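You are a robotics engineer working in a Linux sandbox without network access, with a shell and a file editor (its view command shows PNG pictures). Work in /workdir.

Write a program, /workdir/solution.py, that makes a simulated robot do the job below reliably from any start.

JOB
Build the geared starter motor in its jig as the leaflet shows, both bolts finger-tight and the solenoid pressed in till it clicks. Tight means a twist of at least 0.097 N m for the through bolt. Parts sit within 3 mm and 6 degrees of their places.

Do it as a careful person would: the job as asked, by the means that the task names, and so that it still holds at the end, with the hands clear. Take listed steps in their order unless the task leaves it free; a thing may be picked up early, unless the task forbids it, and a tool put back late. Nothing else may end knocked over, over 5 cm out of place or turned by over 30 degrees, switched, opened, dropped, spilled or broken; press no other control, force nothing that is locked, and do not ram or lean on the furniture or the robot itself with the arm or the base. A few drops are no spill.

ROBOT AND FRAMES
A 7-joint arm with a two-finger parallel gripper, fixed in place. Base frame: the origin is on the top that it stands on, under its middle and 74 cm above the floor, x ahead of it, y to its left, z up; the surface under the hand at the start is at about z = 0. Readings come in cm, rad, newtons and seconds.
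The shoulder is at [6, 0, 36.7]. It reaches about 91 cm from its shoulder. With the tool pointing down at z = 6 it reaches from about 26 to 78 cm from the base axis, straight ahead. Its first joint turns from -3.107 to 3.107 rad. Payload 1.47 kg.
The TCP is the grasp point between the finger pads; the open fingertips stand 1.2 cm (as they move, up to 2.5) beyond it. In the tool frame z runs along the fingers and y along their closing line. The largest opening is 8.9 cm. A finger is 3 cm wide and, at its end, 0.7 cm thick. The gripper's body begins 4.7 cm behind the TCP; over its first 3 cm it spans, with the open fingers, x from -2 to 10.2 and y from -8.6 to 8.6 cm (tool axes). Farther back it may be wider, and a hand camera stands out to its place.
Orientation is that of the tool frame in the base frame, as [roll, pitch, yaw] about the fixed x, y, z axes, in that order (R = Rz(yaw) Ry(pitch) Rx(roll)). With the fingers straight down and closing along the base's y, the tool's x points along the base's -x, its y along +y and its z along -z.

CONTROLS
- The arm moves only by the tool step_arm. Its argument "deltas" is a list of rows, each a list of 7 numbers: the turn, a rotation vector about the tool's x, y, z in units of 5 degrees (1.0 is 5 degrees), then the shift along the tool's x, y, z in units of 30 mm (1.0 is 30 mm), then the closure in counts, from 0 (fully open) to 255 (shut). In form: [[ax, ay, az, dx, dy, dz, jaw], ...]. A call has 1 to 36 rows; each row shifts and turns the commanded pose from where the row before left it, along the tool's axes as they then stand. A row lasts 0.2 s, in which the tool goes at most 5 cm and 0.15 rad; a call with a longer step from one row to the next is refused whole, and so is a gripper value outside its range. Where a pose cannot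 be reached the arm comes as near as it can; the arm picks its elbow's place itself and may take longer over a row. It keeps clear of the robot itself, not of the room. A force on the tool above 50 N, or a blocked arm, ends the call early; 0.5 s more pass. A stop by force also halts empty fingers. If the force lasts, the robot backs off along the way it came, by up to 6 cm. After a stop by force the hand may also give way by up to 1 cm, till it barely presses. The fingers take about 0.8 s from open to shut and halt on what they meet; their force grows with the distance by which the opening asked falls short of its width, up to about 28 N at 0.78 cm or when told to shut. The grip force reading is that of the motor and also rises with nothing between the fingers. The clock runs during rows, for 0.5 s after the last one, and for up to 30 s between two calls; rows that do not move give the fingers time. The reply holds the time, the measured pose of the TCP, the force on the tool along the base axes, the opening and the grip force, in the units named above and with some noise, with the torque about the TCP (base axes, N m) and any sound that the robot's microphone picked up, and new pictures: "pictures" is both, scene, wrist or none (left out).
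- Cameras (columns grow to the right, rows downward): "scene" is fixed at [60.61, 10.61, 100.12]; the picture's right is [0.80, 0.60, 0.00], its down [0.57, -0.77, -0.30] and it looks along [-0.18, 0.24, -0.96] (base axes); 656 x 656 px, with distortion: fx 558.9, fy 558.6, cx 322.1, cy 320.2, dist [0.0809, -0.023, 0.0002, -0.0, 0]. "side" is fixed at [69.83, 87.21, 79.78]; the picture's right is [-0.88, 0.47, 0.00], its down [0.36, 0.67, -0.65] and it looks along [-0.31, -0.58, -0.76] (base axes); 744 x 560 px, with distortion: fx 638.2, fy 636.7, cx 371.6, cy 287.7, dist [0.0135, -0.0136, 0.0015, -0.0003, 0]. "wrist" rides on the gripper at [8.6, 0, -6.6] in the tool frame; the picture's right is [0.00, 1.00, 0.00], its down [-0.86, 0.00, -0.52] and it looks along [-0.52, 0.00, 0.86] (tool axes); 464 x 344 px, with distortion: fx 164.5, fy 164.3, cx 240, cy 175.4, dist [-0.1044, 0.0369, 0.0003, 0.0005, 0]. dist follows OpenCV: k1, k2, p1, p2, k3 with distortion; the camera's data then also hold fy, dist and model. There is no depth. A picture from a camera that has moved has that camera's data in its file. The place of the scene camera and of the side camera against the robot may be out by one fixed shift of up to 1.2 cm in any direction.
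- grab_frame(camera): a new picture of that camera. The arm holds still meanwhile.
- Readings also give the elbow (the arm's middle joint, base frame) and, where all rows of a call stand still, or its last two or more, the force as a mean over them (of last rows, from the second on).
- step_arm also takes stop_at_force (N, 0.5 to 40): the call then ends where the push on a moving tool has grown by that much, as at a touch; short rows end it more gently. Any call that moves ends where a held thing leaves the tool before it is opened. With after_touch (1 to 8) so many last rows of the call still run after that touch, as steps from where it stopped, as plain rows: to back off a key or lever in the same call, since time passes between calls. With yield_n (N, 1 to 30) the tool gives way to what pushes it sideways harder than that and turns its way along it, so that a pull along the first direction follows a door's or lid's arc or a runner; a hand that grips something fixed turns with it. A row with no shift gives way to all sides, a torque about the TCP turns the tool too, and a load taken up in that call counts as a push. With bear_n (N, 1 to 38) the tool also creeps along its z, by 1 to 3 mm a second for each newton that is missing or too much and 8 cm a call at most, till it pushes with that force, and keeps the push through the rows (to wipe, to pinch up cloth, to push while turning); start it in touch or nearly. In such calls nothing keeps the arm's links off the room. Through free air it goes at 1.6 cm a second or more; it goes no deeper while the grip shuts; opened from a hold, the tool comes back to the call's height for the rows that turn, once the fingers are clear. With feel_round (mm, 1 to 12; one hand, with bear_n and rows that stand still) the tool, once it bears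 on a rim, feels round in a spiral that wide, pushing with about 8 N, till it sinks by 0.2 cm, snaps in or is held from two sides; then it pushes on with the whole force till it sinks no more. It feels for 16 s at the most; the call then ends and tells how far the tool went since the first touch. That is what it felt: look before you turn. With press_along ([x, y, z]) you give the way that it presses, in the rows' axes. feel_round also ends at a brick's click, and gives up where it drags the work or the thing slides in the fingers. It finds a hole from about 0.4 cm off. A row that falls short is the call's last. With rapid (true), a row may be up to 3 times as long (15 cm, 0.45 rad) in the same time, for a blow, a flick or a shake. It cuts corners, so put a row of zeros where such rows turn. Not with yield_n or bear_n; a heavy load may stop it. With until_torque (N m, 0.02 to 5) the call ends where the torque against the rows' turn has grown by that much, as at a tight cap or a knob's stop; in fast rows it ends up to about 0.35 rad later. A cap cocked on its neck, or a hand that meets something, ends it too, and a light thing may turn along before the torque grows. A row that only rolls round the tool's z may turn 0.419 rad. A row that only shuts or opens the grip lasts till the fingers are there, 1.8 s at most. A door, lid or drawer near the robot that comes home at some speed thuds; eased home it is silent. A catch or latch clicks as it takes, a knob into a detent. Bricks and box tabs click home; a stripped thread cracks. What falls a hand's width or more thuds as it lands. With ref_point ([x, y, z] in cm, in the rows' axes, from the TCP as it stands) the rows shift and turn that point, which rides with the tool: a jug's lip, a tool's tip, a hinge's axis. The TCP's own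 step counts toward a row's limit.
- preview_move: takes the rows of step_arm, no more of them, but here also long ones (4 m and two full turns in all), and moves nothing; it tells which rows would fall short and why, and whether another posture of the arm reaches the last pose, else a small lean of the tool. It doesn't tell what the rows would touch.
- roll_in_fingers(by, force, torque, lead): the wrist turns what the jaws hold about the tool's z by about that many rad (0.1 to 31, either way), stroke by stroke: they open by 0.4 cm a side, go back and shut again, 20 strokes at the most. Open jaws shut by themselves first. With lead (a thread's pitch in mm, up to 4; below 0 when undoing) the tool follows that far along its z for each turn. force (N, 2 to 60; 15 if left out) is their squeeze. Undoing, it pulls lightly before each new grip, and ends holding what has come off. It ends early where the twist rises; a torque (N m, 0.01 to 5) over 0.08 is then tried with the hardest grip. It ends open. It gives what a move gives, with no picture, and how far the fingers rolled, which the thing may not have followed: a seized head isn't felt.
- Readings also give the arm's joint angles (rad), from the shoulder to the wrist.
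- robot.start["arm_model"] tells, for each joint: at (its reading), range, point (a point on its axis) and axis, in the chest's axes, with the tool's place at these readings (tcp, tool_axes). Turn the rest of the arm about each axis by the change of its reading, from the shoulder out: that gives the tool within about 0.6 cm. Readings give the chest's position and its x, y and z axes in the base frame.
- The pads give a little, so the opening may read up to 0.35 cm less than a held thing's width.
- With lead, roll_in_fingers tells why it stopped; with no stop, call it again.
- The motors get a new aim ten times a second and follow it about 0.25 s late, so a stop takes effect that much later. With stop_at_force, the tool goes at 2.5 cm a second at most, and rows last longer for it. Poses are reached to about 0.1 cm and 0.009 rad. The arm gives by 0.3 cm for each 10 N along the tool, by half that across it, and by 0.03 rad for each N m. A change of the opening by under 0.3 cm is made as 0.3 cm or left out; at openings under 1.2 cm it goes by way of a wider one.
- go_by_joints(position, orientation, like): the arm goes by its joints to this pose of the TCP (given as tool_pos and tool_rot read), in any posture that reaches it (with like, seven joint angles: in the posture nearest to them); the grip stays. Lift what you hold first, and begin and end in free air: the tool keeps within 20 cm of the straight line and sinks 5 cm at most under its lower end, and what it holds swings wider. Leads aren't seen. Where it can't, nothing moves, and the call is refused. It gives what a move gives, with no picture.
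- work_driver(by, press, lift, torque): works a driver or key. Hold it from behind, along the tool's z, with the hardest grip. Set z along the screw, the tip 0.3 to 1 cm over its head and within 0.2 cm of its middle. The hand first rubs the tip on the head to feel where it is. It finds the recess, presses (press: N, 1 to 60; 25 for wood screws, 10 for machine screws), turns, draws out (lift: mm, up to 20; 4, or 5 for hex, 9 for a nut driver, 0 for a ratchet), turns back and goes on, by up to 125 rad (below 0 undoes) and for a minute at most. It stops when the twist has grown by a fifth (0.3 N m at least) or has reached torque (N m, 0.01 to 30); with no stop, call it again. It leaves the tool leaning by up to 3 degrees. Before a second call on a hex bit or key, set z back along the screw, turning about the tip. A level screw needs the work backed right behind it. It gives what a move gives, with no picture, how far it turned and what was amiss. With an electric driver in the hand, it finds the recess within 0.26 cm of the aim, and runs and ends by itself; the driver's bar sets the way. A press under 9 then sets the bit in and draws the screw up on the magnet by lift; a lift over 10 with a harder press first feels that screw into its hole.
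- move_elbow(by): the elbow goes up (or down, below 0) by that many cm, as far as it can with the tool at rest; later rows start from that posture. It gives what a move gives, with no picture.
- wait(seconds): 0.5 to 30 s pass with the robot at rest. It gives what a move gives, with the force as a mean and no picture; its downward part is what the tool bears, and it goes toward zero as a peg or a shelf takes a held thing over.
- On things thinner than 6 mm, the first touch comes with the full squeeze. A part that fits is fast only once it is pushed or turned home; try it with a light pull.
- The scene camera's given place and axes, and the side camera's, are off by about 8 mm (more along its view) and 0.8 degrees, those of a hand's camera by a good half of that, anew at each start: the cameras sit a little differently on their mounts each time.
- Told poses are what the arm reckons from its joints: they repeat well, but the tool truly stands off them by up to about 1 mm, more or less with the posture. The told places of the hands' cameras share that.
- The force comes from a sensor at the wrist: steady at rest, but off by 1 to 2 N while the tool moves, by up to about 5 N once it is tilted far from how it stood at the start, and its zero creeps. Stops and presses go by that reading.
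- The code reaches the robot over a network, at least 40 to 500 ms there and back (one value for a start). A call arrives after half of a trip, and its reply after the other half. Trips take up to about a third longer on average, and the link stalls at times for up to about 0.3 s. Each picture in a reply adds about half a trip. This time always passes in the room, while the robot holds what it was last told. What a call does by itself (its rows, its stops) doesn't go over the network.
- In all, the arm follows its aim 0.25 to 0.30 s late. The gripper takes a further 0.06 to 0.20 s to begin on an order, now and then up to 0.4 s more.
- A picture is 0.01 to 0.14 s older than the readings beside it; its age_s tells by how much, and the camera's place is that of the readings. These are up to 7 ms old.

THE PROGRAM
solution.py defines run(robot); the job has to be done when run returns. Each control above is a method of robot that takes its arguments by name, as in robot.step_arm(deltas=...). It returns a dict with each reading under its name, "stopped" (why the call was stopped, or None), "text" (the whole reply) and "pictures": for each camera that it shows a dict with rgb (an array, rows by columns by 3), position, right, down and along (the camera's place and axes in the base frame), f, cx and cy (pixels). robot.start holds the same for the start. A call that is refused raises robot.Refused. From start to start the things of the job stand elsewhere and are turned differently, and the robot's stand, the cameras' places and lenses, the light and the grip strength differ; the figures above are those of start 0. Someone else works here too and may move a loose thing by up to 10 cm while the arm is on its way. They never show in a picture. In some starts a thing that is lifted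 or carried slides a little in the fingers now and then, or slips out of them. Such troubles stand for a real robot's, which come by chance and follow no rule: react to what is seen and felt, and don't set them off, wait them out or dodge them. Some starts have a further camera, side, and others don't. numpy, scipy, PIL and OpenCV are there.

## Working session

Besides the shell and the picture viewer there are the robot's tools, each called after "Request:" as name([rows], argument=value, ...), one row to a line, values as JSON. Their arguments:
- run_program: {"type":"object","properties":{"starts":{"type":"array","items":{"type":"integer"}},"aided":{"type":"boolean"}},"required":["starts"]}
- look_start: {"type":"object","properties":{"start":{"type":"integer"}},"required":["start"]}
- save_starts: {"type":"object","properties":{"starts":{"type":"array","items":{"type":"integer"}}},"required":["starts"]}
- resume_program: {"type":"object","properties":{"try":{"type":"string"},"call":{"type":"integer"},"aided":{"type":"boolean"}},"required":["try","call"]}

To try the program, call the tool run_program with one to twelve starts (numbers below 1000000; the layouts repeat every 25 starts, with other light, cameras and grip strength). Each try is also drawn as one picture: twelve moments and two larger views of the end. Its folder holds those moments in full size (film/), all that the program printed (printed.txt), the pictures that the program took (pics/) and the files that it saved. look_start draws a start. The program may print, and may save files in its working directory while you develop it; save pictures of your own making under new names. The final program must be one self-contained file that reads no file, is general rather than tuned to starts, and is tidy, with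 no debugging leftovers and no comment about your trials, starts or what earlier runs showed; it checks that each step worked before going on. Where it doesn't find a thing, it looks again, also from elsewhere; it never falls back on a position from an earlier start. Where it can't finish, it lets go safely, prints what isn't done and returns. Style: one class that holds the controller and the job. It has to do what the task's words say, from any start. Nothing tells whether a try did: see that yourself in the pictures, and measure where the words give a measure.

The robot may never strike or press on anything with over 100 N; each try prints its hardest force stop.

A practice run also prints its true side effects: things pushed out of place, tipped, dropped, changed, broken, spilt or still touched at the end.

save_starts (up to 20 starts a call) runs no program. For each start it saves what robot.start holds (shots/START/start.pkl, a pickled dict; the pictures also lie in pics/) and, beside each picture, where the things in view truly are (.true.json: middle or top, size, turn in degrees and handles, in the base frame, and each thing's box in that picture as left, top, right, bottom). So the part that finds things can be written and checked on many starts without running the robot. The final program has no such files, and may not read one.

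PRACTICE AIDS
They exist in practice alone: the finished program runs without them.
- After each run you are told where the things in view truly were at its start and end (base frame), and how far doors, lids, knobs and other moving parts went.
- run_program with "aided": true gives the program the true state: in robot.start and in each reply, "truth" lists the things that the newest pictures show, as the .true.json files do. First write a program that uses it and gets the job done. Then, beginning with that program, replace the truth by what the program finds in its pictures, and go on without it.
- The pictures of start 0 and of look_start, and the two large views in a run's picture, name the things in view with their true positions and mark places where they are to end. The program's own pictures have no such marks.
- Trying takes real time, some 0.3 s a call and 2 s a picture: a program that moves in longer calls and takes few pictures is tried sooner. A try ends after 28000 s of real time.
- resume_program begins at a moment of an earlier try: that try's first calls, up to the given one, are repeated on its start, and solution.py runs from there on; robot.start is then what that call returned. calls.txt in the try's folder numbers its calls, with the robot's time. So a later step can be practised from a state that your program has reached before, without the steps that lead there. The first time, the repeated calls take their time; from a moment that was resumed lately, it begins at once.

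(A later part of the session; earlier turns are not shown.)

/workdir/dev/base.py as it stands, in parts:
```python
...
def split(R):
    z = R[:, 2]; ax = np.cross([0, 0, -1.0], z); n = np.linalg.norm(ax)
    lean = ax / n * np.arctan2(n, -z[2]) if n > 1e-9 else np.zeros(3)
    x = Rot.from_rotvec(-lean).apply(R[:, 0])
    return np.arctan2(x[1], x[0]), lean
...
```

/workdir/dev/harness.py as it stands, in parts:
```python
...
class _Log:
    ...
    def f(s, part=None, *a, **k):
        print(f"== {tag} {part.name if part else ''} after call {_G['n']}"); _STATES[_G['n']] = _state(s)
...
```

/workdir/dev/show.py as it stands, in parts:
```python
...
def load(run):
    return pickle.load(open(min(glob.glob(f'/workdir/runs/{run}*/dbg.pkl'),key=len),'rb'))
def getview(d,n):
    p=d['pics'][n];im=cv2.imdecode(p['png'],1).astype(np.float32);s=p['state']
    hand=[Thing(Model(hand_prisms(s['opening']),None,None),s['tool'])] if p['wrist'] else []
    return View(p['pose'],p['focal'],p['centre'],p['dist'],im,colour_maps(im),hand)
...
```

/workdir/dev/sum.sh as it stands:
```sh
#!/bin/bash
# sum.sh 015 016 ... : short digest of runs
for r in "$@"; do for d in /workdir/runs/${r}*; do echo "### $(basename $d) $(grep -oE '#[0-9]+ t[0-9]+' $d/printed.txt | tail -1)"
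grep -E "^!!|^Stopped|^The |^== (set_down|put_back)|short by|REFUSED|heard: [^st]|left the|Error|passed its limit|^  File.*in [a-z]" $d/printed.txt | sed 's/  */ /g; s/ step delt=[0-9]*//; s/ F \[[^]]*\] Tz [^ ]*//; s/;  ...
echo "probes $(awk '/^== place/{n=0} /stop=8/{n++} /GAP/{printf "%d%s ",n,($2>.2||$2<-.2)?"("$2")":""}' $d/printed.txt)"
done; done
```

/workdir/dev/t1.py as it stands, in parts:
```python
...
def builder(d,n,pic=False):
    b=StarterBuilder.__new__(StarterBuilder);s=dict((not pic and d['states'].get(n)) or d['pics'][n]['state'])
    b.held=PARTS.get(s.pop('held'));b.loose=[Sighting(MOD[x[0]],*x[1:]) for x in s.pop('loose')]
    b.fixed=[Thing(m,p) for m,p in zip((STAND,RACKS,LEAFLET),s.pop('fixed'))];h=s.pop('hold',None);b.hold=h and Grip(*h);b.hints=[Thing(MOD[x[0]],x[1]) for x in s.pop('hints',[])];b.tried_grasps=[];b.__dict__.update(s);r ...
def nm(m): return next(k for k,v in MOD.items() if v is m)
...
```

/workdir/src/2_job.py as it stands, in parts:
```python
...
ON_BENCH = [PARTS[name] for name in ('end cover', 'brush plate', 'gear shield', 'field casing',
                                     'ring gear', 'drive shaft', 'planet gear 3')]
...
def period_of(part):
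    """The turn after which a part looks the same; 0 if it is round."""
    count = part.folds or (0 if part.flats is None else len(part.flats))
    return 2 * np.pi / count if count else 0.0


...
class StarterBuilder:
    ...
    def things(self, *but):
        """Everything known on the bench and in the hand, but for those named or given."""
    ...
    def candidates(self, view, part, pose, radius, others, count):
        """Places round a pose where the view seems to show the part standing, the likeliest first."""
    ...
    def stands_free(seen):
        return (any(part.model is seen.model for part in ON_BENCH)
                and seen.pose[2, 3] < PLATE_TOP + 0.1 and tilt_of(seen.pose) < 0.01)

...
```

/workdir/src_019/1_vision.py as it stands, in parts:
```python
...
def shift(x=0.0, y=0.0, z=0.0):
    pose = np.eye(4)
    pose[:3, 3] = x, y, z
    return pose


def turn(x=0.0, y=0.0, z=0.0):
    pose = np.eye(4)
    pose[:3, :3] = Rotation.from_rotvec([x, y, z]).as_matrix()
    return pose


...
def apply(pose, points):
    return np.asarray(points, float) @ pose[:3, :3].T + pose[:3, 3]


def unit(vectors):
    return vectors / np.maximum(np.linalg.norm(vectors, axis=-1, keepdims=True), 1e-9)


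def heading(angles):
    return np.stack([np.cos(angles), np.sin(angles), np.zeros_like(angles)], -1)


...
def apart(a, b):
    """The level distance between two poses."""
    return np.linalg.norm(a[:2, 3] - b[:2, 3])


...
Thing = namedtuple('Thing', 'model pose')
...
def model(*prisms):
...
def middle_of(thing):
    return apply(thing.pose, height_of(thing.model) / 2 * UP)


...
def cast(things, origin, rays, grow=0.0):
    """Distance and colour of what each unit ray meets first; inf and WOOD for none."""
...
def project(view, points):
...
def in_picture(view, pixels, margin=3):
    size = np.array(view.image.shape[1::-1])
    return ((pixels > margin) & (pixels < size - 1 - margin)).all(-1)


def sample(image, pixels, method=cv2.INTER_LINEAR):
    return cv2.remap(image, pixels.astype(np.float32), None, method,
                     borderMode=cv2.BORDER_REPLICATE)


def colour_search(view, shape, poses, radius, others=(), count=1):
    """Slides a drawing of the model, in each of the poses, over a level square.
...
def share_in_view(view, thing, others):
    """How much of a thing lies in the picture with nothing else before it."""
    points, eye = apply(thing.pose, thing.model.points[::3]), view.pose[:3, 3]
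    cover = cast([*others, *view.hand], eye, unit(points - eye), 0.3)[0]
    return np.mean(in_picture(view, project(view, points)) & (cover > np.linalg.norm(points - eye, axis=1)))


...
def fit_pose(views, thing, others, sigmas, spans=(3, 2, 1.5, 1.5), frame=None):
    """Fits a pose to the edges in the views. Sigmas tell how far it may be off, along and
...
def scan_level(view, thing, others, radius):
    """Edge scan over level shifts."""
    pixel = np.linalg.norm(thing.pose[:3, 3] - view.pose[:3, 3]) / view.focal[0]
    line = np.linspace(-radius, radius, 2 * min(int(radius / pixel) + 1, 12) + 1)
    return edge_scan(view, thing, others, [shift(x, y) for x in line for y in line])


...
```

```bash
cd /workdir && N=22 dev/sum.sh 023
```

```text
### 023_start25 #274 t867
The starter motor is built.
probes 1 1 1 1 1 1 1 2 1 1 2(0.3) 2(0.21) 1 
### 023_start26 #294 t911
The starter motor is built.
probes 3 1 3 3 1 1 1 2 1 1 2(0.31) 2(0.31) 2 
### 023_start27 #285 t879
The starter motor is built.
probes 2 1 1 1 1 1 1 2 1 1 2(0.27) 2(0.29) 4 
### 023_start29 #345 t962
SLID planet gear 2 call 67 [-0.37 -0.01 0.32] tilt 8 0
SLID planet gear 2 call 70 [-0.27 0.03 0.25] tilt 0 0
SLID planet gear 2 call 83 [-0.3 -0.03 0.28] tilt 0 0
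SLID planet gear 2 call 96 [-0.27 0.01 0.29] tilt 0 0
SLID planet gear 2 call 109 [-0.33 -0.05 0.25] tilt 1 0
place 109 : the planet gear 2 does not go into its seat
== set_down planet gear 2 110
SLID planet gear 2 call 111 [-0.31 -0.01 0.27] tilt 1 1
INSPECT 123 at [32.7 -18.2 0.5] tilt 0 err [-0. 0. 0.] 0
The starter motor is built.
probes 1 1 19(0.3) 1 3 1 1 1 2 1 1(-0.21) 2(0.49) 2(0.27) 1 
### 023_start30 #409 t1243
 #150 t310.0 p [23.15, 22.12, 19.45] w 0.16 2.1 e 63 heard: thud stopped in row 6: LEFT
 #159 t328.1 p [15.18, 22.97, 21.92] w 8.88 0.1 e 41 [-0.023, 1.48, 1.922, 2.649, 1.923, -1.651, -3.058] out of reach, approached as far as the arm ca
 #160 t329.4 p [15.27, 23.4, 21.96] w 8.88 0.0 e 41 [-0.014, 1.475, 1.915, 2.635, 1.918, -1.651, -3.063] out of reach, approached as far as the arm ca
 #162 t331.5 p [15.22, 23.36, 21.84] w 8.88 0.0 e 41 [-0.014, 1.473, 1.915, 2.644, 1.911, -1.649, -3.063] out of reach, approached as far as the arm c
 #163 t332.7 p [15.21, 23.74, 21.91] w 8.88 0.0 e 42 [-0.002, 1.466, 1.909, 2.63, 1.909, -1.646, -3.06] out of reach, approached as far as the arm can
INSPECT 169 at [-9.6 10.5 3.1] tilt 90 err [0. -0. -0.] 90
GRASP 171 lean 42 w 6.2 in False -51
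pick 176 : the fingers met something beside the field casing
 #177 t380.5 p [13.98, 25.61, 5.76] w 7.0 0.1 e 48 [1.389, 0.995, 0.19, 1.806, 2.7, -1.107, -0.401] out of reach, approached as far as the arm can: ro
 #178 t381.4 p [13.97, 25.62, 5.73] w 7.0 0.1 e 48 [1.391, 0.995, 0.19, 1.805, 2.7, -1.107, -0.401] out of reach, approached as far as the arm can: ro
 #179 t382.4 p [13.97, 25.62, 5.74] w 7.0 0.0 e 48 [1.391, 0.995, 0.19, 1.806, 2.7, -1.107, -0.401] out of reach, approached as far as the arm can: ro
 #180 t383.9 p [13.97, 25.65, 5.72] w 8.88 0.1 e 48 [1.391, 0.995, 0.19, 1.805, 2.702, -1.107, -0.4] out of reach, approached as far as the arm can: r
 #181 t387.2 p [18.68, 41.03, 13.02] w 8.88 0.0 e 38 [1.524, 1.347, -0.258, 0.785, 3.053, -1.656, -0.906] out of reach, approached as far as the arm c
 #187 t400.9 p [14.48, 24.44, 15.08] w 8.88 0.1 e 36 [0.028, 1.606, 1.686, 2.669, 1.656, -1.651, -3.065] out of reach, approached as far as the arm ca
 #188 t402.1 p [14.51, 24.58, 15.21] w 8.88 0.0 e 36 [0.031, 1.602, 1.688, 2.663, 1.658, -1.649, -3.065] out of reach, approached as far as the arm ca
 #190 t404.3 p [14.51, 24.58, 15.2] w 8.88 0.0 e 36 [0.031, 1.602, 1.688, 2.663, 1.658, -1.649, -3.065] out of reach, approached as far as the arm can
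 #191 t405.4 p [14.51, 24.58, 15.2] w 8.88 0.1 e 36 [0.031, 1.602, 1.688, 2.663, 1.658, -1.649, -3.065] out of reach, approached as far as the arm can
INSPECT 192 at [-9.7 10.7 3.1] tilt 90 err [-0. -0. 0.] 90
GRASP 195 lean 0 w 8.2 in False 0
== set_down field casing 203
SLID field casing call 204 [0.64 0.02 -0.05] tilt 90 90
INSPECT 216 at [0.3 -18. 3.] tilt 90 err [-0. 0.1 -0.] 90
probes 1 1 3 1 1 1 1 2 1 1 2(0.3) 2(0.3) 1 
### 023_start31 #343 t900
 #66 t135.0 p [31.85, 5.8, 12.46] w 0.0 22.3 e 61 heard: thud stopped in row 6: LEFT
INSPECT 75 at [-25.8 -1.5 0.5] tilt 0 err [0.1 -0. 0.] 0
SLID armature call 155 [0.07 -0.1 0.02] tilt 2 0
INSPECT 172 False [54. -12. 1.] (array([-28. , 10.7, 4.]), 0)
INSPECT 180 at [-28. 10.6 4.] tilt 0 err [0.1 0. 0.] 0
pick 182 : no field casing is seen where the hand gets at it
INSPECT 196 False [54. -11. 1.] (array([-28. , 10.7, 4.]), 0)
INSPECT 204 at [-28. 10.6 4.] tilt 0 err [0.1 0. -0.] 0
pick 207 : no field casing is seen where the hand gets at it
INSPECT 218 False [54. -12. 1.] (array([-28. , 10.7, 4.]), 0)
INSPECT 227 at [-28. 10.6 4.] tilt 0 err [0.1 0. -0.] 0
pick 229 : no field casing is seen where the hand gets at it
INSPECT 242 False [54. -12. 1.] (array([-28. , 10.7, 4.]), 0)
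INSPECT 249 at [-28. 10.6 4.] tilt 0 err [0.1 0. -0.] 0
pick 252 : no field casing is seen where the hand gets at it
INSPECT 263 False [54. -14. 1.] (array([-28. , 10.7, 4.]), 0)
INSPECT 272 at [-28. 10.6 4.] tilt 0 err [0.1 -0. -0.] 0
pick 274 : no field casing is seen where the hand gets at it
INSPECT 288 False [54. -12. 1.] (array([-28. , 10.7, 4.]), 0)
INSPECT 296 at [-28. 10.6 4.] tilt 0 err [0. 0. -0.] 0
pick 298 : no field casing is seen where the hand gets at it
INSPECT 309 False [54. -12. 1.] (array([-28. , 10.7, 4.]), 0)
probes 1 1 4 1 1 1 2 
### 023_start32 #329 t1505
 #92 t204.8 p [50.25, 4.71, 8.91] w 0.44 2.5 e 62 stopped in row 7: LEFT
pick 92 : the ring gear did not come up
INSPECT 100 at [8.9 -18.8 1.2] tilt 0 err [-0. 0. -0.] 0
SLID armature call 140 [0.04 0.01 -0.07] tilt 2 0
place 207 : the through bolt 1 does not sit in its place
INSPECT 215 True [4. 0. 13.] (array([4.1, 0.1, 11.8]), 0)
Stopped, as through bolt 2 does not get tight. Not done: the solenoid is not in its place; the bolts are not tight; the solenoid is not pressed in.
probes 1 1 1 1 1 1 1 2 1 1 2(0.59) 2(0.31) 
### 023_start33 #320 t1022
SLID planet gear 3 call 81 [-0.3 0.07 0.33] tilt 8 0
SLID planet gear 3 call 84 [-0.2 0.02 0.29] tilt 0 0
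SLID planet gear 3 call 97 [-0.23 0.01 0.26] tilt 0 0
SLID planet gear 3 call 110 [-0.21 -0.02 0.26] tilt 0 0
SLID planet gear 3 call 123 [-0.23 -0. 0.24] tilt 2 1
The starter motor is built.
probes 1 1 1 19(0.26) 1 1 1 2 2 1 2(0.34) 2(0.22) 2 
### 023_start34 #385 t1289
 #43 t89.4 stop=5 p [16.54, 23.36, 4.73] w 3.2 0.2 e 64 stops so far: 1, the hardest at 50 N stopped in row 17: the force on the tool passed its limit
pick 43 : the fingers met something beside the planet gear 1
INSPECT 50 at [-10.9 8.5 0.5] tilt 0 err [0. 0. 0.] 0
SLID armature call 136 [0.04 -0.01 -0.13] tilt 2 0
 #150 t311.3 p [25.11, 27.62, 26.16] w 0.0 20.7 e 66 heard: thud stops so far: 1, the hardest at 50 N stopped in row 8: LEFT
INSPECT 158 False [0. 0. 10.] (array([-26.5, -0.4, 5.]), 157)
INSPECT 168 at [-26.5 -0.4 4.9] tilt 157 err [-0.1 0.1 -0.] 157
GRASP 171 lean 58 w 6.2 in False -112
== set_down field casing 179
INSPECT 192 at [-16.2 -18.1 3.] tilt 90 err [0.1 0.1 -0.] 90
GRASP 192 lean -34 w 6.2 in False 56
 #200 t558.1 p [43.36, 17.03, 9.81] w 4.32 2.3 e 62 stops so far: 1, the hardest at 50 N stopped in row 6: LEFT
pick 200 : the field casing did not come up
INSPECT 208 at [-16.1 -17.7 3.] tilt 90 err [-0. 0. -0.] 90
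GRASP 208 lean 34 w 6.2 in False -56
== set_down field casing 216
INSPECT 229 at [-16.2 -18.2 4.1] tilt 0 err [0.1 -0. 0.] 0
SLID field casing call 239 [-0.06 -0. 0.65] tilt 0 0
SLID field casing call 243 [-0.01 -0.02 0.39] tilt 0 0
SLID brush plate call 256 [-0.05 0.03 0.22] tilt 0 0
SLID brush plate call 259 [-0.26 0.03 0.16] tilt 0 0
The starter motor is built.
probes 1 1 1 1 1 1 1 2 2 1 2(0.25) 2(0.32) 3 
### 023_start35 #273 t901
The starter motor is built.
probes 1 1 1 1 1 1 1 2 1 1 2(0.25) 2(0.33) 1 
### 023_start36 #277 t916
SLID brush plate call 155 [0.16 0.08 -0.14] tilt 0 0
The starter motor is built.
probes 1 1 1 1 1 1 1 2 1 1 2(0.26) 2(0.28) 3 
### 023_start37 #249 t625
plan_grasp 70 : the hand cannot get at the planet gear 3
pick 70 : no planet gear 3 is seen where the hand gets at it
INSPECT 83 False [42. -7. 1.] (array([12.9, 4.3, 0.5]), 0)
INSPECT 90 at [12.9 4.3 0.5] tilt 0 err [0. -0. 0.] 0
plan_grasp 90 : the hand cannot get at the planet gear 3
pick 90 : no planet gear 3 is seen where the hand gets at it
 #96 t222.8 p [33.69, 7.95, 12.88] w 8.85 0.1 e 31 [-1.066, -1.775, 1.532, 2.759, 1.613, 1.773, 0.993] out of reach, approached as far as the arm can:
INSPECT 105 False [42. -8. 1.] (array([12.9, 4.3, 0.5]), 0)
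INSPECT 114 at [12.9 4.3 0.5] tilt 0 err [0.1 -0. 0.] 0
plan_grasp 119 : the hand cannot get at the planet gear 3
pick 119 : no planet gear 3 is seen where the hand gets at it
 #124 t294.4 p [33.66, 7.85, 12.8] w 8.85 0.0 e 30 [-1.068, -1.826, 1.534, 2.759, 1.628, 1.819, 0.998] out of reach, approached as far as the arm can:
INSPECT 132 False [42. -8. 1.] (array([12.9, 4.3, 0.5]), 0)
INSPECT 141 at [12.9 4.3 0.5] tilt 0 err [0. -0. 0.] 0
plan_grasp 146 : the hand cannot get at the planet gear 3
pick 146 : no planet gear 3 is seen where the hand gets at it
 #151 t364.3 p [33.38, 7.41, 13.24] w 8.85 0.1 e 31 [-1.07, -1.768, 1.52, 2.77, 1.59, 1.773, 0.967] out of reach, approached as far as the arm can: ro
INSPECT 159 False [42. -7. 1.] (array([12.9, 4.3, 0.5]), 0)
INSPECT 168 at [12.9 4.3 0.5] tilt 0 err [0. -0. 0.] 0
plan_grasp 173 : the hand cannot get at the planet gear 3
pick 173 : no planet gear 3 is seen where the hand gets at it
 #178 t435.2 p [33.54, 7.06, 13.49] w 8.85 0.1 e 43 [-1.061, -1.374, 1.511, 2.772, 1.44, 1.407, 0.965] out of reach, approached as far as the arm can:
probes 1 1 1 
```

```bash
cd /workdir; cat dev/seg.sh; cat dev/t_plan.py; dev/seg.sh 023_start31 180 183; dev/seg.sh 023_start34 38 44;  dev/seg.sh 023_start32 196 216
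```

```text
#!/bin/bash
# seg.sh 015_start1 from to : log between calls
awk -v a="$2" -v b="$3" '/^  #/{n=substr($1,2)+0} n>=a && n<=b' /workdir/runs/$1/printed.txt | sed 's/  */ /g; s/\[ /[/g; s/; the commanded pose.*//' | cut -c1-${W:-170}
from t_scene import *
exec(open('/workdir/src/2_job.py').read())
class R: pass
for i in map(int,sys.argv[1:]):
    t0=time.time()
    r=R();r.start=pickle.load(open(f'/workdir/shots/{i}/start.pkl','rb'));T=truth(i)
    r.grab_frame=lambda camera:r.start
    b=StarterBuilder(r)
    a=[x for x in T if x['name']=='armature'][0];b.jig=shift(*a['centre'][:2])@turn(z=np.radians(a['yaw']))@shift(-16.96,-5.32)
    b.survey(b.aligned_overview());t1=time.time()-t0
    out=[]
    for x in T:
        if x['name']=='leaflet':
            q=b.fixed[-1].pose;out.append('L%s'%np.r_[(inverse(shift(*x['centre'][:2])@turn(z=np.radians(x['yaw'])))@q)[:2,3],np.degrees(wrap(yaw_of(q)-np.radians(x['yaw'])))].round(1))
    for n,p in PARTS.items():
        if n not in b.loose: out.append('MISSING '+n);b.built[n]=b.seat_of(p);continue
        e=min(np.linalg.norm(b.loose[n][:2,3]-x['centre'][:2]) for x in T if n.startswith(x['name']))
        if e>.6: out.append(f'OFF {n} {e:.1f}')
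        try:
            g=b.plan_grasp(p,b.loose[n]);pl=b.plan_place(p,inverse(g)@b.loose[n]);q=polar(g)
            room=clearance(apply(g,hand_points(p.width+1.6)),b.things(n))
            if np.linalg.norm(q[4:])>.01 or room<.8: out.append(f'{n[:5]}{n[-1]} r{q[1]:.0f} lean{np.degrees(np.linalg.norm(q[4:])):.0f} y{q[3]:.1f} c{room:.1f}/{pl.score:.2f}')
        except Trouble as e: out.append('FAIL '+n+str(polar(b.loose[n])[1].round(1)))
        b.built[n]=b.seat_of(p);del b.loose[n]
    print(i,' | '.join(out),round(t1),round(time.time()-t0))
 #180 t375.4 step delt=1 pict=wrist p [21.2, 0.28, 13.69] F [0.2, 0.6, 0.2] Tz 0.01 w 8.83 0.0 e 64
!! INSPECT 180 at [-28. 10.6 4. ] tilt 0 err [0.1 0. 0. ] 0
== pick field casing after call 180
 grasp 180 u lean -24 w 6.2 in True -24
 #181 t389.1 step delt=24 p [19.26, 1.18, 12.15] F [-0.2, 0.9, 0.3] Tz 0.05 w 7.84 0.0 e 66
 #182 t389.9 step delt=1 pict=wrist p [19.25, 1.17, 12.15] F [-0.1, 0.7, 0.3] Tz 0.04 w 7.84 0.0 e 66
 fit field casing 0.08 [21.03 0.7 0. -0. 0. 0.1 ] d [-0.17 -0.01 0. ] truth [19.5, 1.0, 4.1] foot 0.0 yaw 51.0 tilt 0
!! TROUBLE in pick 182 : no field casing is seen where the hand gets at it
Trying again, as no field casing is seen where the hand gets at it.
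== recover after call 182
 #183 t392.7 step delt=9 p [19.25, 1.19, 19.98] F [-0.1, 1.0, 0.2] Tz 0.05 w 7.84 0.0 e 63
== search field casing after call 183
 #38 t74.9 step delt=5 p [25.03, 34.04, 12.13] F [0.3, 0.0, -0.1] Tz 0.0 w 5.12 0.1 e 65
 #39 t75.7 step delt=1 pict=wrist p [25.03, 34.05, 12.11] F [0.6, 0.2, -0.1] Tz 0.0 w 5.12 0.1 e 65
 fit jig 0.90 [25.02 34.04 0.01 0. 0. 90.02] d [0.01 -0. -0. ] 
 fit drive shaft 0.83 [25.07 34.06 0.88 -0. -0.32 89.59] d [0.04 0.02 -0.14] truth [25.0, 34.0, 4.5] foot 1.0 yaw -30.0 tilt 0
 SEEN drive shaft [0.02 -0.04 0.86 -0.32 0. -0.43] 0.83
== pick planet gear 1 after call 39
 grasp 39 u lean -30 w 1.6 in True -30
 #40 t79.8 step delt=9 p [16.61, 27.74, 10.77] F [2.2, 0.5, 1.6] Tz -0.16 w 3.2 0.0 e 63
 #41 t80.6 step delt=1 pict=wrist p [16.62, 27.73, 10.8] F [2.1, 0.4, 1.4] Tz -0.15 w 3.2 0.1 e 63
 fit planet gear 1.00 [16.52 23.17 0. 0. 0. -0.22] d [-0.03 0.02 0. ] truth [16.5, 23.1, 0.5] foot 0.0 yaw -12.0 tilt 0
LOOSE + [] - [('field casing', 23.5, 19.6, 0.0, 0.0, 0.0, -0.2, 0.6)]
 grasp 41 u lean -6 w 1.6 in True -6
 #42 t85.4 step delt=8 p [16.56, 23.38, 12.29] F [1.0, 0.3, 0.8] Tz -0.02 w 3.2 0.1 e 67
 #43 t89.4 step delt=19 stop=5 p [16.54, 23.36, 4.73] F [0.7, 0.1, 0.4] Tz -0.02 w 3.2 0.2 e 64 stops so far: 1, the hardest at 50 N stopped in row 17: the force on the t
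!! TROUBLE in pick 43 : the fingers met something beside the planet gear 1
Trying again, as the fingers met something beside the planet gear 1.
== recover after call 43
 #44 t93.2 step delt=16 p [16.61, 23.41, 20.03] F [0.5, 0.5, 0.3] Tz -0.01 w 3.2 0.0 e 65 stops so far: 1, the hardest at 50 N
== search planet gear 1 after call 44
 #196 t446.6 step delt=1 pict=wrist p [22.5, 2.16, 14.44] F [0.3, -0.3, 0.4] Tz -0.03 w 3.0 0.0 e 64
 fit through bolt 0.75 [22.89 2.33 -0.03 0. 0. 135.53] d [0. -0. -0.03] truth [22.8, 2.3, 6.3] foot 0.0 yaw 135.0 tilt 0
 #197 t448.5 step delt=2 p [22.5, 2.16, 14.44] F [0.5, -0.6, 0.4] Tz -0.04 w 1.2 27.9 e 64
 #198 t449.6 step delt=1 pict=wrist p [22.5, 2.16, 14.44] F [0.4, -0.4, 0.3] Tz -0.03 w 1.2 28.3 e 64
 fit through bolt 0.84 [22.9 2.32 -0.03 0.15 0.1 134.34] d [0. 0. 0.] truth [22.8, 2.3, 6.3] foot 0.0 yaw 135.0 tilt 0
 #199 t451.8 step delt=6 p [22.44, 2.22, 20.48] F [0.1, -0.1, -0.2] Tz -0.03 w 1.2 27.9 e 61
== place through bolt 1 after call 199
 #200 t455.4 step delt=13 p [39.95, -12.01, 33.13] F [0.0, 0.0, -0.4] Tz -0.02 w 1.2 28.0 e 66
 #201 t456.4 step delt=1 pict=wrist p [39.95, -11.97, 33.15] F [0.2, 0.1, -0.2] Tz -0.02 w 1.2 28.0 e 66
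 in hand [3.4 0. -14.07 -0.03 -11.86 120. ]
 fit jig 0.92 [43.2 -14.81 0.13 0. 0. 134.92] d [-0.02 0.08 0.07] 
 fit end cover 0.95 [43.23 -14.8 14.54 0.02 -0.42 134.64] d [0.02 0.01 -0.08] truth [43.2, -14.8, 16.1] foot 14.5 yaw 135.0 tilt 0
 SEEN end cover [-0.01 -0.02 14.42 -0.31 0.28 -0.27] 0.95
 #202 t457.9 step delt=2 p [39.96, -11.86, 31.79] F [0.5, 0.1, -0.2] Tz -0.01 w 1.2 28.2 e 66
 #203 t465.9 step delt=36 stop=8 p [39.88, -11.87, 24.4] F [0.3, -0.2, -0.3] Tz -0.02 w 1.2 27.9 e 66
 #204 t470.2 step delt=17 stop=8 p [39.85, -11.85, 20.79] F [-0.1, -0.2, -0.4] Tz -0.02 w 1.2 27.4 e 66
 GAP 0.59 off [-0.11 0.04]
 #205 t471.8 step delt=2 p [39.85, -11.85, 20.77] F [-0.1, -0.2, -0.1] Tz -0.02 w 1.99 0.1 e 66
 #206 t473.5 step delt=4 p [39.75, -11.85, 23.71] F [0.3, 0.0, 0.7] Tz -0.02 w 1.99 0.0 e 66
 #207 t474.5 step delt=1 pict=wrist p [39.75, -11.86, 23.7] F [0.4, -0.2, 0.4] Tz -0.02 w 1.99 0.1 e 66
 fit jig 0.95 [43.2 -14.83 0.07 0. 0. 134.97] d [-0. -0.02 -0.05] 
 fit through bolt 0.43 [40.37 -12.01 5.68 -0.47 0.17 130.72] d [-0.01 -0.01 0.01] truth [40.3, -12.0, 11.9] foot 5.6 yaw 104.0 tilt 0
 SEEN through bolt 1 [4. 0.01 5.61 0.45 0.22 -4.25] 0.43
!! TROUBLE in place 207 : the through bolt 1 does not sit in its place
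Trying again, as the through bolt 1 does not sit in its place.
== recover after call 207
 #208 t476.1 step delt=2 p [39.81, -11.84, 24.67] F [0.2, -0.2, 0.5] Tz -0.03 w 1.99 0.2 e 66
== search through bolt 1 after call 208
 #209 t480.5 step delt=10 p [40.11, -11.85, 23.57] F [0.3, -0.4, 0.0] Tz -0.03 w 8.88 0.1 e 66
 #210 t483.3 step delt=10 p [40.29, -11.97, 22.58] F [-0.1, -0.2, -0.1] Tz -0.02 w 8.88 0.0 e 66
 #211 t484.3 step delt=1 pict=wrist p [40.28, -11.97, 22.57] F [-0.1, -0.2, -0.1] Tz -0.02 w 8.88 0.1 e 66
 #212 t489.8 step delt=19 p [40.29, -11.99, 22.54] F [0.1, -0.1, -0.2] Tz -0.02 w 8.88 0.0 e 66
 #213 t490.8 step delt=1 pict=wrist p [40.29, -11.99, 22.55] F [0.1, -0.3, -0.2] Tz -0.02 w 8.88 0.1 e 66
 #214 t496.2 step delt=19 p [40.3, -12.02, 22.53] F [0.3, -0.2, 0.0] Tz -0.01 w 8.88 0.1 e 67
 #215 t497.3 step delt=1 pict=wrist p [40.31, -12.02, 22.53] F [0.2, -0.1, -0.1] Tz -0.02 w 8.88 0.1 e 67
!! INSPECT 215 True [4. 0. 13.] (array([4.1, 0.1, 11.8]), 0)
== pick through bolt 2 after call 215
 grasp 215 u lean 0 w 1.2 in True 0
 #216 t514.2 step delt=12 p [35.21, 0.02, 19.63] F [-0.2, 0.2, -0.1] Tz -0.03 w 2.79 0.1 e 66
```

```bash
cd /workdir && W=140 dev/seg.sh 023_start32 222 240; dev/seg.sh 023_start34 136 147 | grep -v "^ #"; grep -n "LOOSE" runs/023_start31/printed.txt runs/023_start34/printed.txt | cut -c1-200; cd dev; Z=1 C=3 python3 show.py 023_start31 180 182 023_start34 41 023_start32 207 224 230
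```

```text
 #222 t525.1 step delt=2 p [27.45, 6.87, 14.21] F [0.4, -0.2, 0.0] Tz -0.02 w 1.2 27.8 e 65
 #223 t526.3 step delt=1 pict=wrist p [27.45, 6.87, 14.21] F [0.5, -0.2, -0.1] Tz -0.02 w 1.2 27.4 e 65
 fit through bolt 0.68 [27.42 6.85 0. -0.13 0.02 134.5 ] d [-0.01 0.01 -0. ] truth [27.4, 6.8, 6.3] foot 0.0 yaw 135.0 tilt 0
 #224 t528.5 step delt=6 p [27.46, 6.9, 20.29] F [0.6, -0.2, 0.2] Tz -0.02 w 1.2 28.3 e 62
== place through bolt 2 after call 224
 #225 t532.9 step delt=17 p [46.07, -17.84, 32.8] F [0.1, -0.1, 0.0] Tz -0.02 w 1.2 28.4 e 66
 #226 t534.0 step delt=1 pict=wrist p [46.06, -17.79, 32.8] F [0.2, 0.0, -0.2] Tz -0.02 w 1.2 28.4 e 66
 in hand [-0.03 0.01 -14.21 -0.03 0.05 120. ]
 fit jig 0.90 [43.3 -14.85 0.1 0. 0. 134.99] d [0.1 -0.02 0.02] 
 fit end cover 0.97 [43.29 -14.84 14.58 0.15 -0.13 134.52] d [-0. 0.01 -0.01] truth [43.1, -14.8, 16.1] foot 14.5 yaw 135.0 tilt 0
 SEEN end cover [0.01 -0.01 14.49 -0.2 -0.02 -0.47] 0.97
 #227 t535.5 step delt=2 p [46.03, -17.78, 31.4] F [0.3, -0.1, -0.5] Tz -0.02 w 1.2 27.3 e 66
 #228 t543.5 step delt=36 stop=8 p [46.14, -17.76, 23.86] F [0.5, 0.2, -0.1] Tz -0.02 w 1.2 27.4 e 66
 #229 t547.7 step delt=17 stop=8 p [46.19, -17.73, 20.21] F [0.4, 0.1, 0.1] Tz -0.01 w 1.2 28.1 e 65
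 GAP 0.31 off [-0. 0.01]
 #230 t549.2 step delt=2 p [46.2, -17.73, 20.23] F [0.3, 0.2, -0.1] Tz -0.02 w 1.99 0.1 e 65
 #231 t550.8 step delt=4 p [46.17, -17.72, 23.16] F [0.1, 0.1, 0.3] Tz -0.02 w 1.99 0.2 e 66
 #232 t551.9 step delt=1 pict=wrist p [46.15, -17.71, 23.11] F [0.1, 0.1, 0.3] Tz -0.02 w 1.99 0.0 e 66
 fit jig 0.87 [43.24 -14.82 0. 0. 0. 134.93] d [-0.06 0.03 -0.09] 
 fit through bolt 0.52 [46.06 -17.64 5.52 0.19 0.4 111.6 ] d [-0. 0.02 -0.09] truth [46.2, -18.3, 11.4] foot 5.1 yaw 72.0 tilt 8
 SEEN through bolt 2 [-3.99 -0.01 5.51 0.15 -0.41 -23.33] 0.52
== screw through bolt 2 after call 232
 #233 t553.8 step delt=1 p [46.08, -17.64, 22.7] F [0.1, 0.0, -0.2] Tz -0.01 w 2.39 0.1 e 66
 #234 t554.8 step delt=1 pict=wrist p [46.08, -17.64, 22.7] F [0.2, -0.2, -0.2] Tz -0.02 w 2.39 0.0 e 66
 fit jig 0.87 [43.22 -14.86 0.03 0. 0. 134.97] d [-0.02 -0.04 0.03] 
 fit through bolt 0.40 [46.04 -17.7 5.55 -0.18 0.38 88.58] d [-0.01 -0.01 -0.08] truth [46.2, -18.3, 11.4] foot 5.1 yaw 72.0 tilt 8
 SEEN through bolt 2 [-4. 0.01 5.52 0.4 -0.15 -46.39] 0.4
 #235 t556.1 step delt=1 p [46.07, -17.75, 21.93] F [0.4, 0.0, 0.2] Tz -0.02 w 2.39 0.0 e 66
 #236 t557.8 step delt=4 stop=6 p [46.05, -17.67, 19.89] F [0.5, 0.2, 0.1] Tz -0.02 w 2.39 0.1 e 65
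 #237 t560.7 roll by=17.0 forc=15 torq=0.16 lead=1.0 p [46.1, -17.76, 20.22] F [0.4, 0.4, 0.2] Tz -0.02 w 0.0 22.4 e 65 fingers rolled: 0.0 
 #238 t562.4 step delt=4 p [46.06, -17.75, 23.2] F [0.3, 0.4, 0.3] Tz -0.02 w 2.39 0.0 e 66
== screw through bolt 1 after call 238
 #239 t564.4 step delt=5 p [40.41, -11.99, 22.77] F [0.5, 0.3, 0.1] Tz -0.01 w 2.39 0.1 e 66
 #240 t565.4 step delt=1 pict=wrist p [40.43, -12.02, 22.77] F [0.2, 0.3, -0.1] Tz -0.02 w 2.39 0.2 e 66
 fit jig 0.94 [43.2 -14.85 0.05 0. 0. 134.94] d [-0.02 0.01 0.02] 
 fit through bolt 0.65 [40.38 -11.98 5.64 0.43 -0.06 -168.72] d [0. 0.04 -0.01] truth [40.3, -12.0, 11.9] foot 5.6 yaw 103.0 tilt 0
 SEEN through bolt 1 [4.03 -0.03 5.59 -0.35 -0.26 56.34] 0.65
!! SLID armature call 136 [0.04 -0.01 -0.13] tilt 2 0
 fit armature 0.70 [25. 34.05 11.51 0.33 -0.02 75.25] d [-0.1 -0.02 0. ] truth [25.1, 34.1, 16.5] foot 11.5 yaw 74.0 tilt 2
 fit armature 0.71 [24.9 33.77 11.67 -2.08 1.02 75.25] d [-0.12 -0.16 0.16] truth [25.1, 34.1, 16.5] foot 11.5 yaw 74.0 tilt 2
 in hand [-0.14 0.05 -9.7 0.24 -0.13 14.75]
 fit jig 0.90 [25.02 34.06 0.07 0. 0. 89.98] d [-0.03 0.02 0.04] 
 GAP -0.11 off [0.03 0.08]
 fit jig 0.91 [25.06 34.05 0.04 0. 0. 90.02] d [0.04 -0.02 -0.03] 
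 fit armature 0.81 [24.99 33.9 6.95 -1.46 0.69 75.02] d [-0.07 -0.14 -0.09] truth [25.1, 34.1, 11.9] foot 7.0 yaw 73.0 tilt 0
 SEEN armature [-0.14 0.07 6.91 0.69 1.46 -15. ] 0.81
== pick field casing after call 141
 grasp 141 u lean 0 w 6.2 in True 0
 fit field casing 0.86 [23.52 19.54 -0.01 0. 0. 0. ] d [0.01 -0.01 -0.01] truth [23.5, 19.5, 4.1] foot 0.0 yaw -97.0 tilt 0
 grasp 143 u lean 0 w 6.2 in True 0
 fit field casing 0.82 [23.5 19.51 -0.07 0. 0. 0. ] d [-0.02 -0.03 -0.07] truth [23.5, 19.5, 4.1] foot 0.0 yaw -97.0 tilt 0
 fit field casing 0.83 [23.5 19.51 -0.06 0. 0. 0. ] d [-0.02 -0.03 -0.06] truth [23.5, 19.5, 4.1] foot 0.0 yaw -97.0 tilt 0
runs/023_start31/printed.txt:28:LOOSE + [('armature', 24.8, 46.0, 2.7, 0.0, 0.0, 90.1, 0.9), ('solenoid', 40.4, 46.0, 4.1, 0.0, 0.0, 90.1, 0.9), ('through bolt', 27.8, 55.5, 0.0, 0.0, 0.0, 90.1, 0.9),
runs/023_start34/printed.txt:24:LOOSE + [('armature', 19.7, 51.0, 2.7, 0.0, 0.0, 90.0, 0.9), ('solenoid', 35.3, 51.0, 4.1, 0.0, 0.0, 90.0, 0.9), ('through bolt', 22.8, 60.5, 0.0, 0.0, 0.0, 90.0, 0.9),
runs/023_start34/printed.txt:63:LOOSE + [] - [('field casing', 23.5, 19.6, 0.0, 0.0, 0.0, -0.2, 0.6)]
runs/023_start34/printed.txt:84:LOOSE + [('field casing', 23.5, 19.6, 0.0, 0.0, 0.0, 0.0, 1.57)] - []Traceback (most recent call last):
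  File "/workdir/dev/show.py", line 16, in <module>
    n=int(a);v=getview(d,n)
               ~~~~~~~^^^^^
  File "/workdir/dev/show.py", line 8, in getview
    p=d['pics'][n];im=cv2.imdecode(p['png'],1).astype(np.float32);s=p['state']
      ~~~~~~~~~^^^
KeyError: 224
```

```bash
cd /workdir/dev; Z=1 C=3 python3 show.py 023_start31 180 182 023_start34 41 023_start32 207 226 232
```

```text
(no output)
```

View /workdir/dev/a.png

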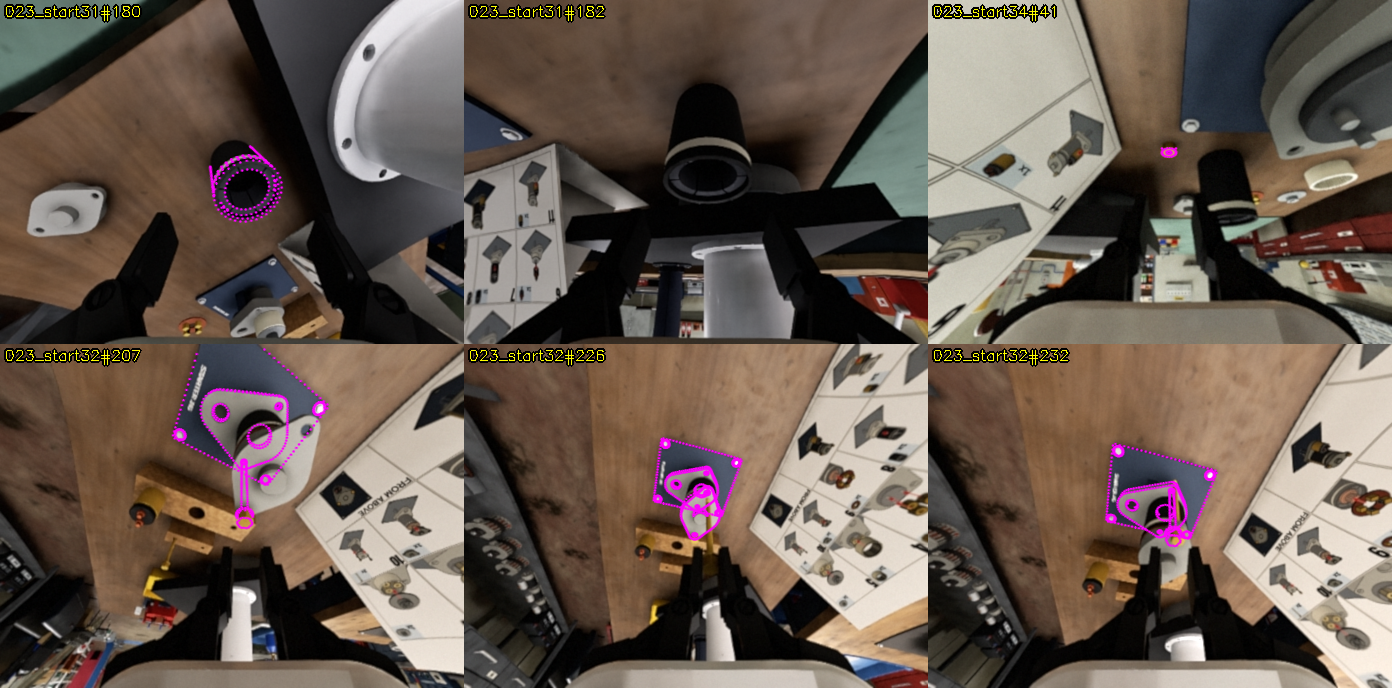

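```bash
cd /workdir/dev; ls ../runs/023_start32/film/; O=0 Z=3 C=3 CROP=170,90,310,240 python3 show.py 023_start32 223 226 232; python3 - <<'E'
import cv2,glob,numpy as np
a=cv2.imread('a.png');f=sorted(glob.glob('../runs/023_start32/film/*'))
b=[cv2.imread(x) for x in f[-2:]];print([x.shape for x in b])
b=np.hstack([cv2.resize(x,(a.shape[1]//2,int(x.shape[0]*a.shape[1]/2/x.shape[1]))) for x in b])
cv2.imwrite('a.png',np.vstack([a[:,:b.shape[1]],b]))
E
```

```text
00_0s.png
01_32s.png
02_73s.png
03_119s.png
04_168s.png
05_239s.png
06_342s.png
07_473s.png
08_854s.png
09_1033s.png
10_1223s.png
11_1506s.png
[(400, 640, 3), (400, 640, 3)]
```

View /workdir/dev/a.png

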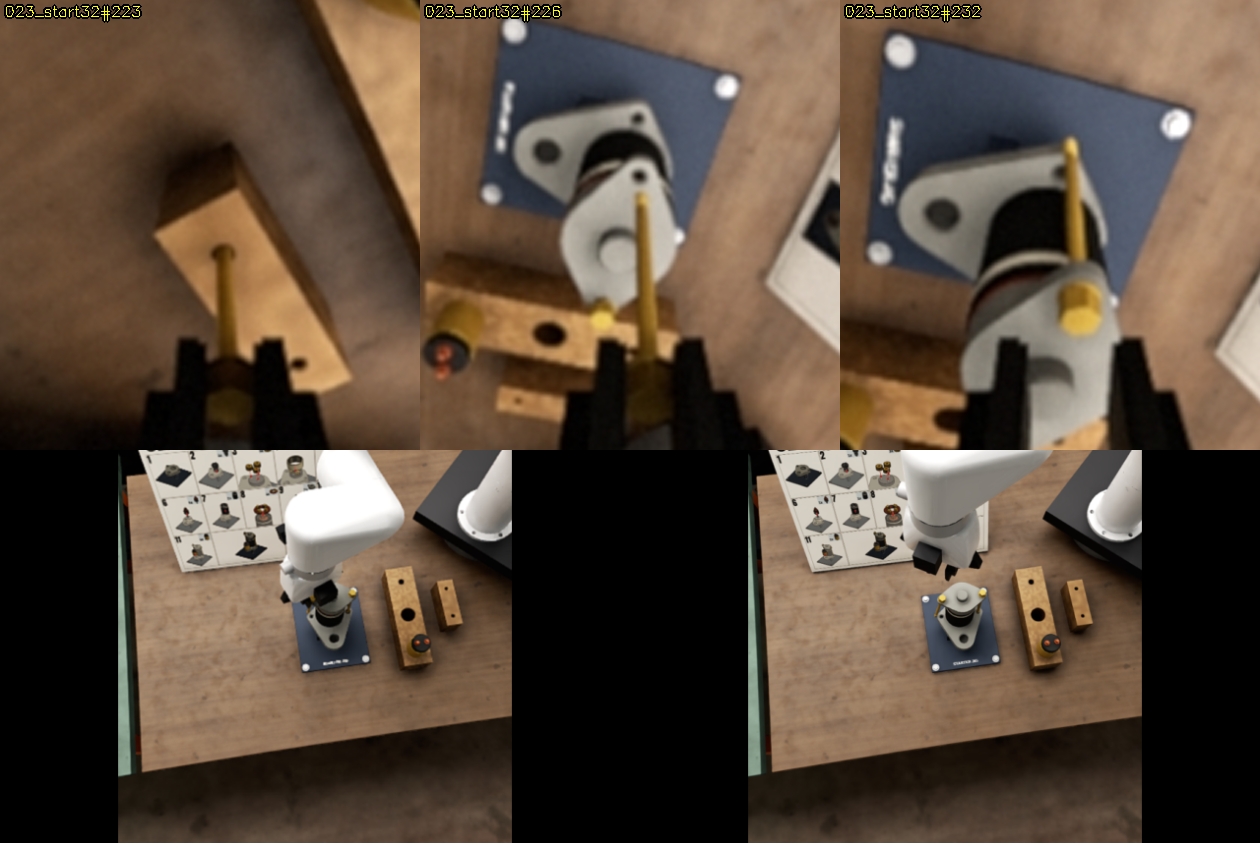

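```bash
cd /workdir/dev && export OMP_NUM_THREADS=1 OPENBLAS_NUM_THREADS=1 && cat > t_conf.py <<'E'
# statistics of confirm's evidence, for parts that are there and (shifted) that are not
from t1 import *
cv2.setNumThreads(1)
from multiprocessing import Pool
def agreement(view, thing, others):
    eye=view.pose[:3,3]
    pts=apply(thing.pose,thing.model.points);rng=np.random.default_rng(0)
    pts=(pts[rng.integers(0,len(pts),(600,2))]*np.array([.7,.3])[None,:,None]).sum(1)
    rays=unit(pts-eye);depth,col=cast([thing],eye,rays,-.1);px=project(view,pts)
    ok=in_picture(view,px)&(cast([*others,*view.hand],eye,rays,.1)[0]>depth)
    v=[sample(view.maps[c],px[ok&(col==c)][None]).mean() for c in np.unique(col[ok]) if (ok&(col==c)).sum()>8]
    return np.mean(v) if v else 0
def job(run):
    d=load(run);out=[];rng=np.random.default_rng(0)
    txt=open(glob.glob(f'/workdir/runs/{run}/printed.txt')[0]).read()
    for n in sorted({int(x) for x in re.findall(r'grasp (\d+) u',txt)}):
        if n not in d['pics'] or not d['pics'][n]['wrist'] or f'after call {n}\n' in txt: continue
        b=builder(d,n,True);v=getview(d,n)
        for old in b.loose:
            th=Thing(*old[:2]);o=b.things(old)
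            if not b.stands_free(old) or apart(old.pose,b.tool)>16 or share_in_view(v,th,o)<.7: continue
            T=[t for t in d['pics'][n]['truth'] if t['name']==nm(old.model) and np.linalg.norm(t['centre']-middle_of(th))<2]
            if not T: continue
            P=next(p for p in ON_BENCH if p.model is old.model)
            for there in (1,0):
                pose=old.pose if there else shift(*rng.uniform(6,10)*heading(rng.uniform(0,7)))@old.pose
                th=Thing(old.model,pose)
                if share_in_view(v,th,o)<.7: continue
                c=b.candidates(v,P,pose,2.5,o,1);per=period_of(P)
                r=colour_search(v,P.model,[pose@turn(z=a) for a in np.arange(0,max(per,.1),.27)],2.5,o,1)[0]
                f=fit_pose([v],th._replace(pose=scan_level(v,th,o,1.0)),o,[1,1,.02,0,0,.3*bool(per)],(2.5,1.5,1.5))
                out.append((run,n,nm(old.model),there,c[0].score-1 if c else 0,r.score,f.score,agreement(v,th,o),np.linalg.norm(f.pose[:2,3]-T[0]['centre'][:2]),np.linalg.norm(c[0].pose[:2,3]-T[0]['centre'][:2]) if c else 0))
    return out
if __name__=='__main__':
    R=sum(Pool(2).map(job,[x.split('/')[-1] for p in sys.argv[1:] for x in sorted(glob.glob(f'/workdir/runs/{p}*'))],1),[]);pickle.dump(R,open('conf.pkl','wb'))
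    for name in sorted({r[2] for r in R}):
        for there in (1,0):
            A=np.array([r[4:] for r in R if r[2]==name and r[3]==there]);q=(0,5,50) if there else (50,95,100)
            print(name,there,len(A),*[np.percentile(A[:,i],q).round(2) for i in range(4)],*[A[:,4:].max(0).round(2)]*there)
    for r in R:
        if r[3] and (r[4]<.36 or r[9]>.5): print(r[:3],np.round(r[4:],2))
E
time python3 t_conf.py 023 022
```

```text
brush plate 1 44 [0.63 0.72 0.79] [0.7  0.77 0.84] [0.82 0.89 0.94] [0.77 0.85 0.89] [0.2  0.19]
brush plate 0 31 [0. 0. 0.] [0.06 0.21 0.24] [0.07 0.14 0.18] [0.   0.01 0.18]
drive shaft 1 19 [0.45 0.52 0.67] [0.51 0.73 0.85] [0.64 0.65 0.83] [0.53 0.62 0.9 ] [0.21 0.21]
drive shaft 0 9 [0. 0. 0.] [0.03 0.23 0.3 ] [0.08 0.17 0.17] [0.   0.1  0.14]
end cover 1 42 [0.37 0.62 0.79] [0.39 0.7  0.87] [0.77 0.8  0.91] [0.51 0.53 0.88] [0.2 0.2]
end cover 0 28 [0. 0. 0.] [0.13 0.39 0.48] [0.08 0.15 0.17] [0.02 0.28 0.57]
field casing 1 38 [0.   0.47 0.67] [0.   0.56 0.78] [0.71 0.82 0.91] [0.57 0.6  0.66] [0.12 0.12]
field casing 0 20 [0. 0. 0.] [0.14 0.28 0.34] [0.1  0.19 0.24] [0.12 0.32 0.39]
gear shield 1 40 [0.58 0.68 0.86] [0.63 0.74 0.9 ] [0.85 0.9  0.97] [0.73 0.8  0.91] [0.14 0.14]
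gear shield 0 28 [0. 0. 0.] [0.09 0.26 0.34] [0.   0.15 0.18] [0.   0.26 0.49]
planet gear 1 89 [0.71 0.78 0.89] [0.81 0.84 0.91] [0.75 0.84 1.  ] [0.91 0.97 1.  ] [0.15 0.15]
planet gear 0 63 [0. 0. 0.] [0.01 0.22 0.52] [0.   0.31 0.53] [0.   0.05 0.09]
ring gear 1 35 [0.55 0.57 0.69] [0.58 0.59 0.7 ] [0.94 0.95 0.97] [0.48 0.56 0.68] [0.27 0.27]
ring gear 0 26 [0. 0. 0.] [0.08 0.17 0.26] [0.   0.18 0.27] [0.   0.18 0.36]
('023_start34', 41, 'field casing') [0.   0.   0.89 0.88 0.08 0.  ]
real	0m25.565s
user	0m47.427s
sys	0m0.582s
```

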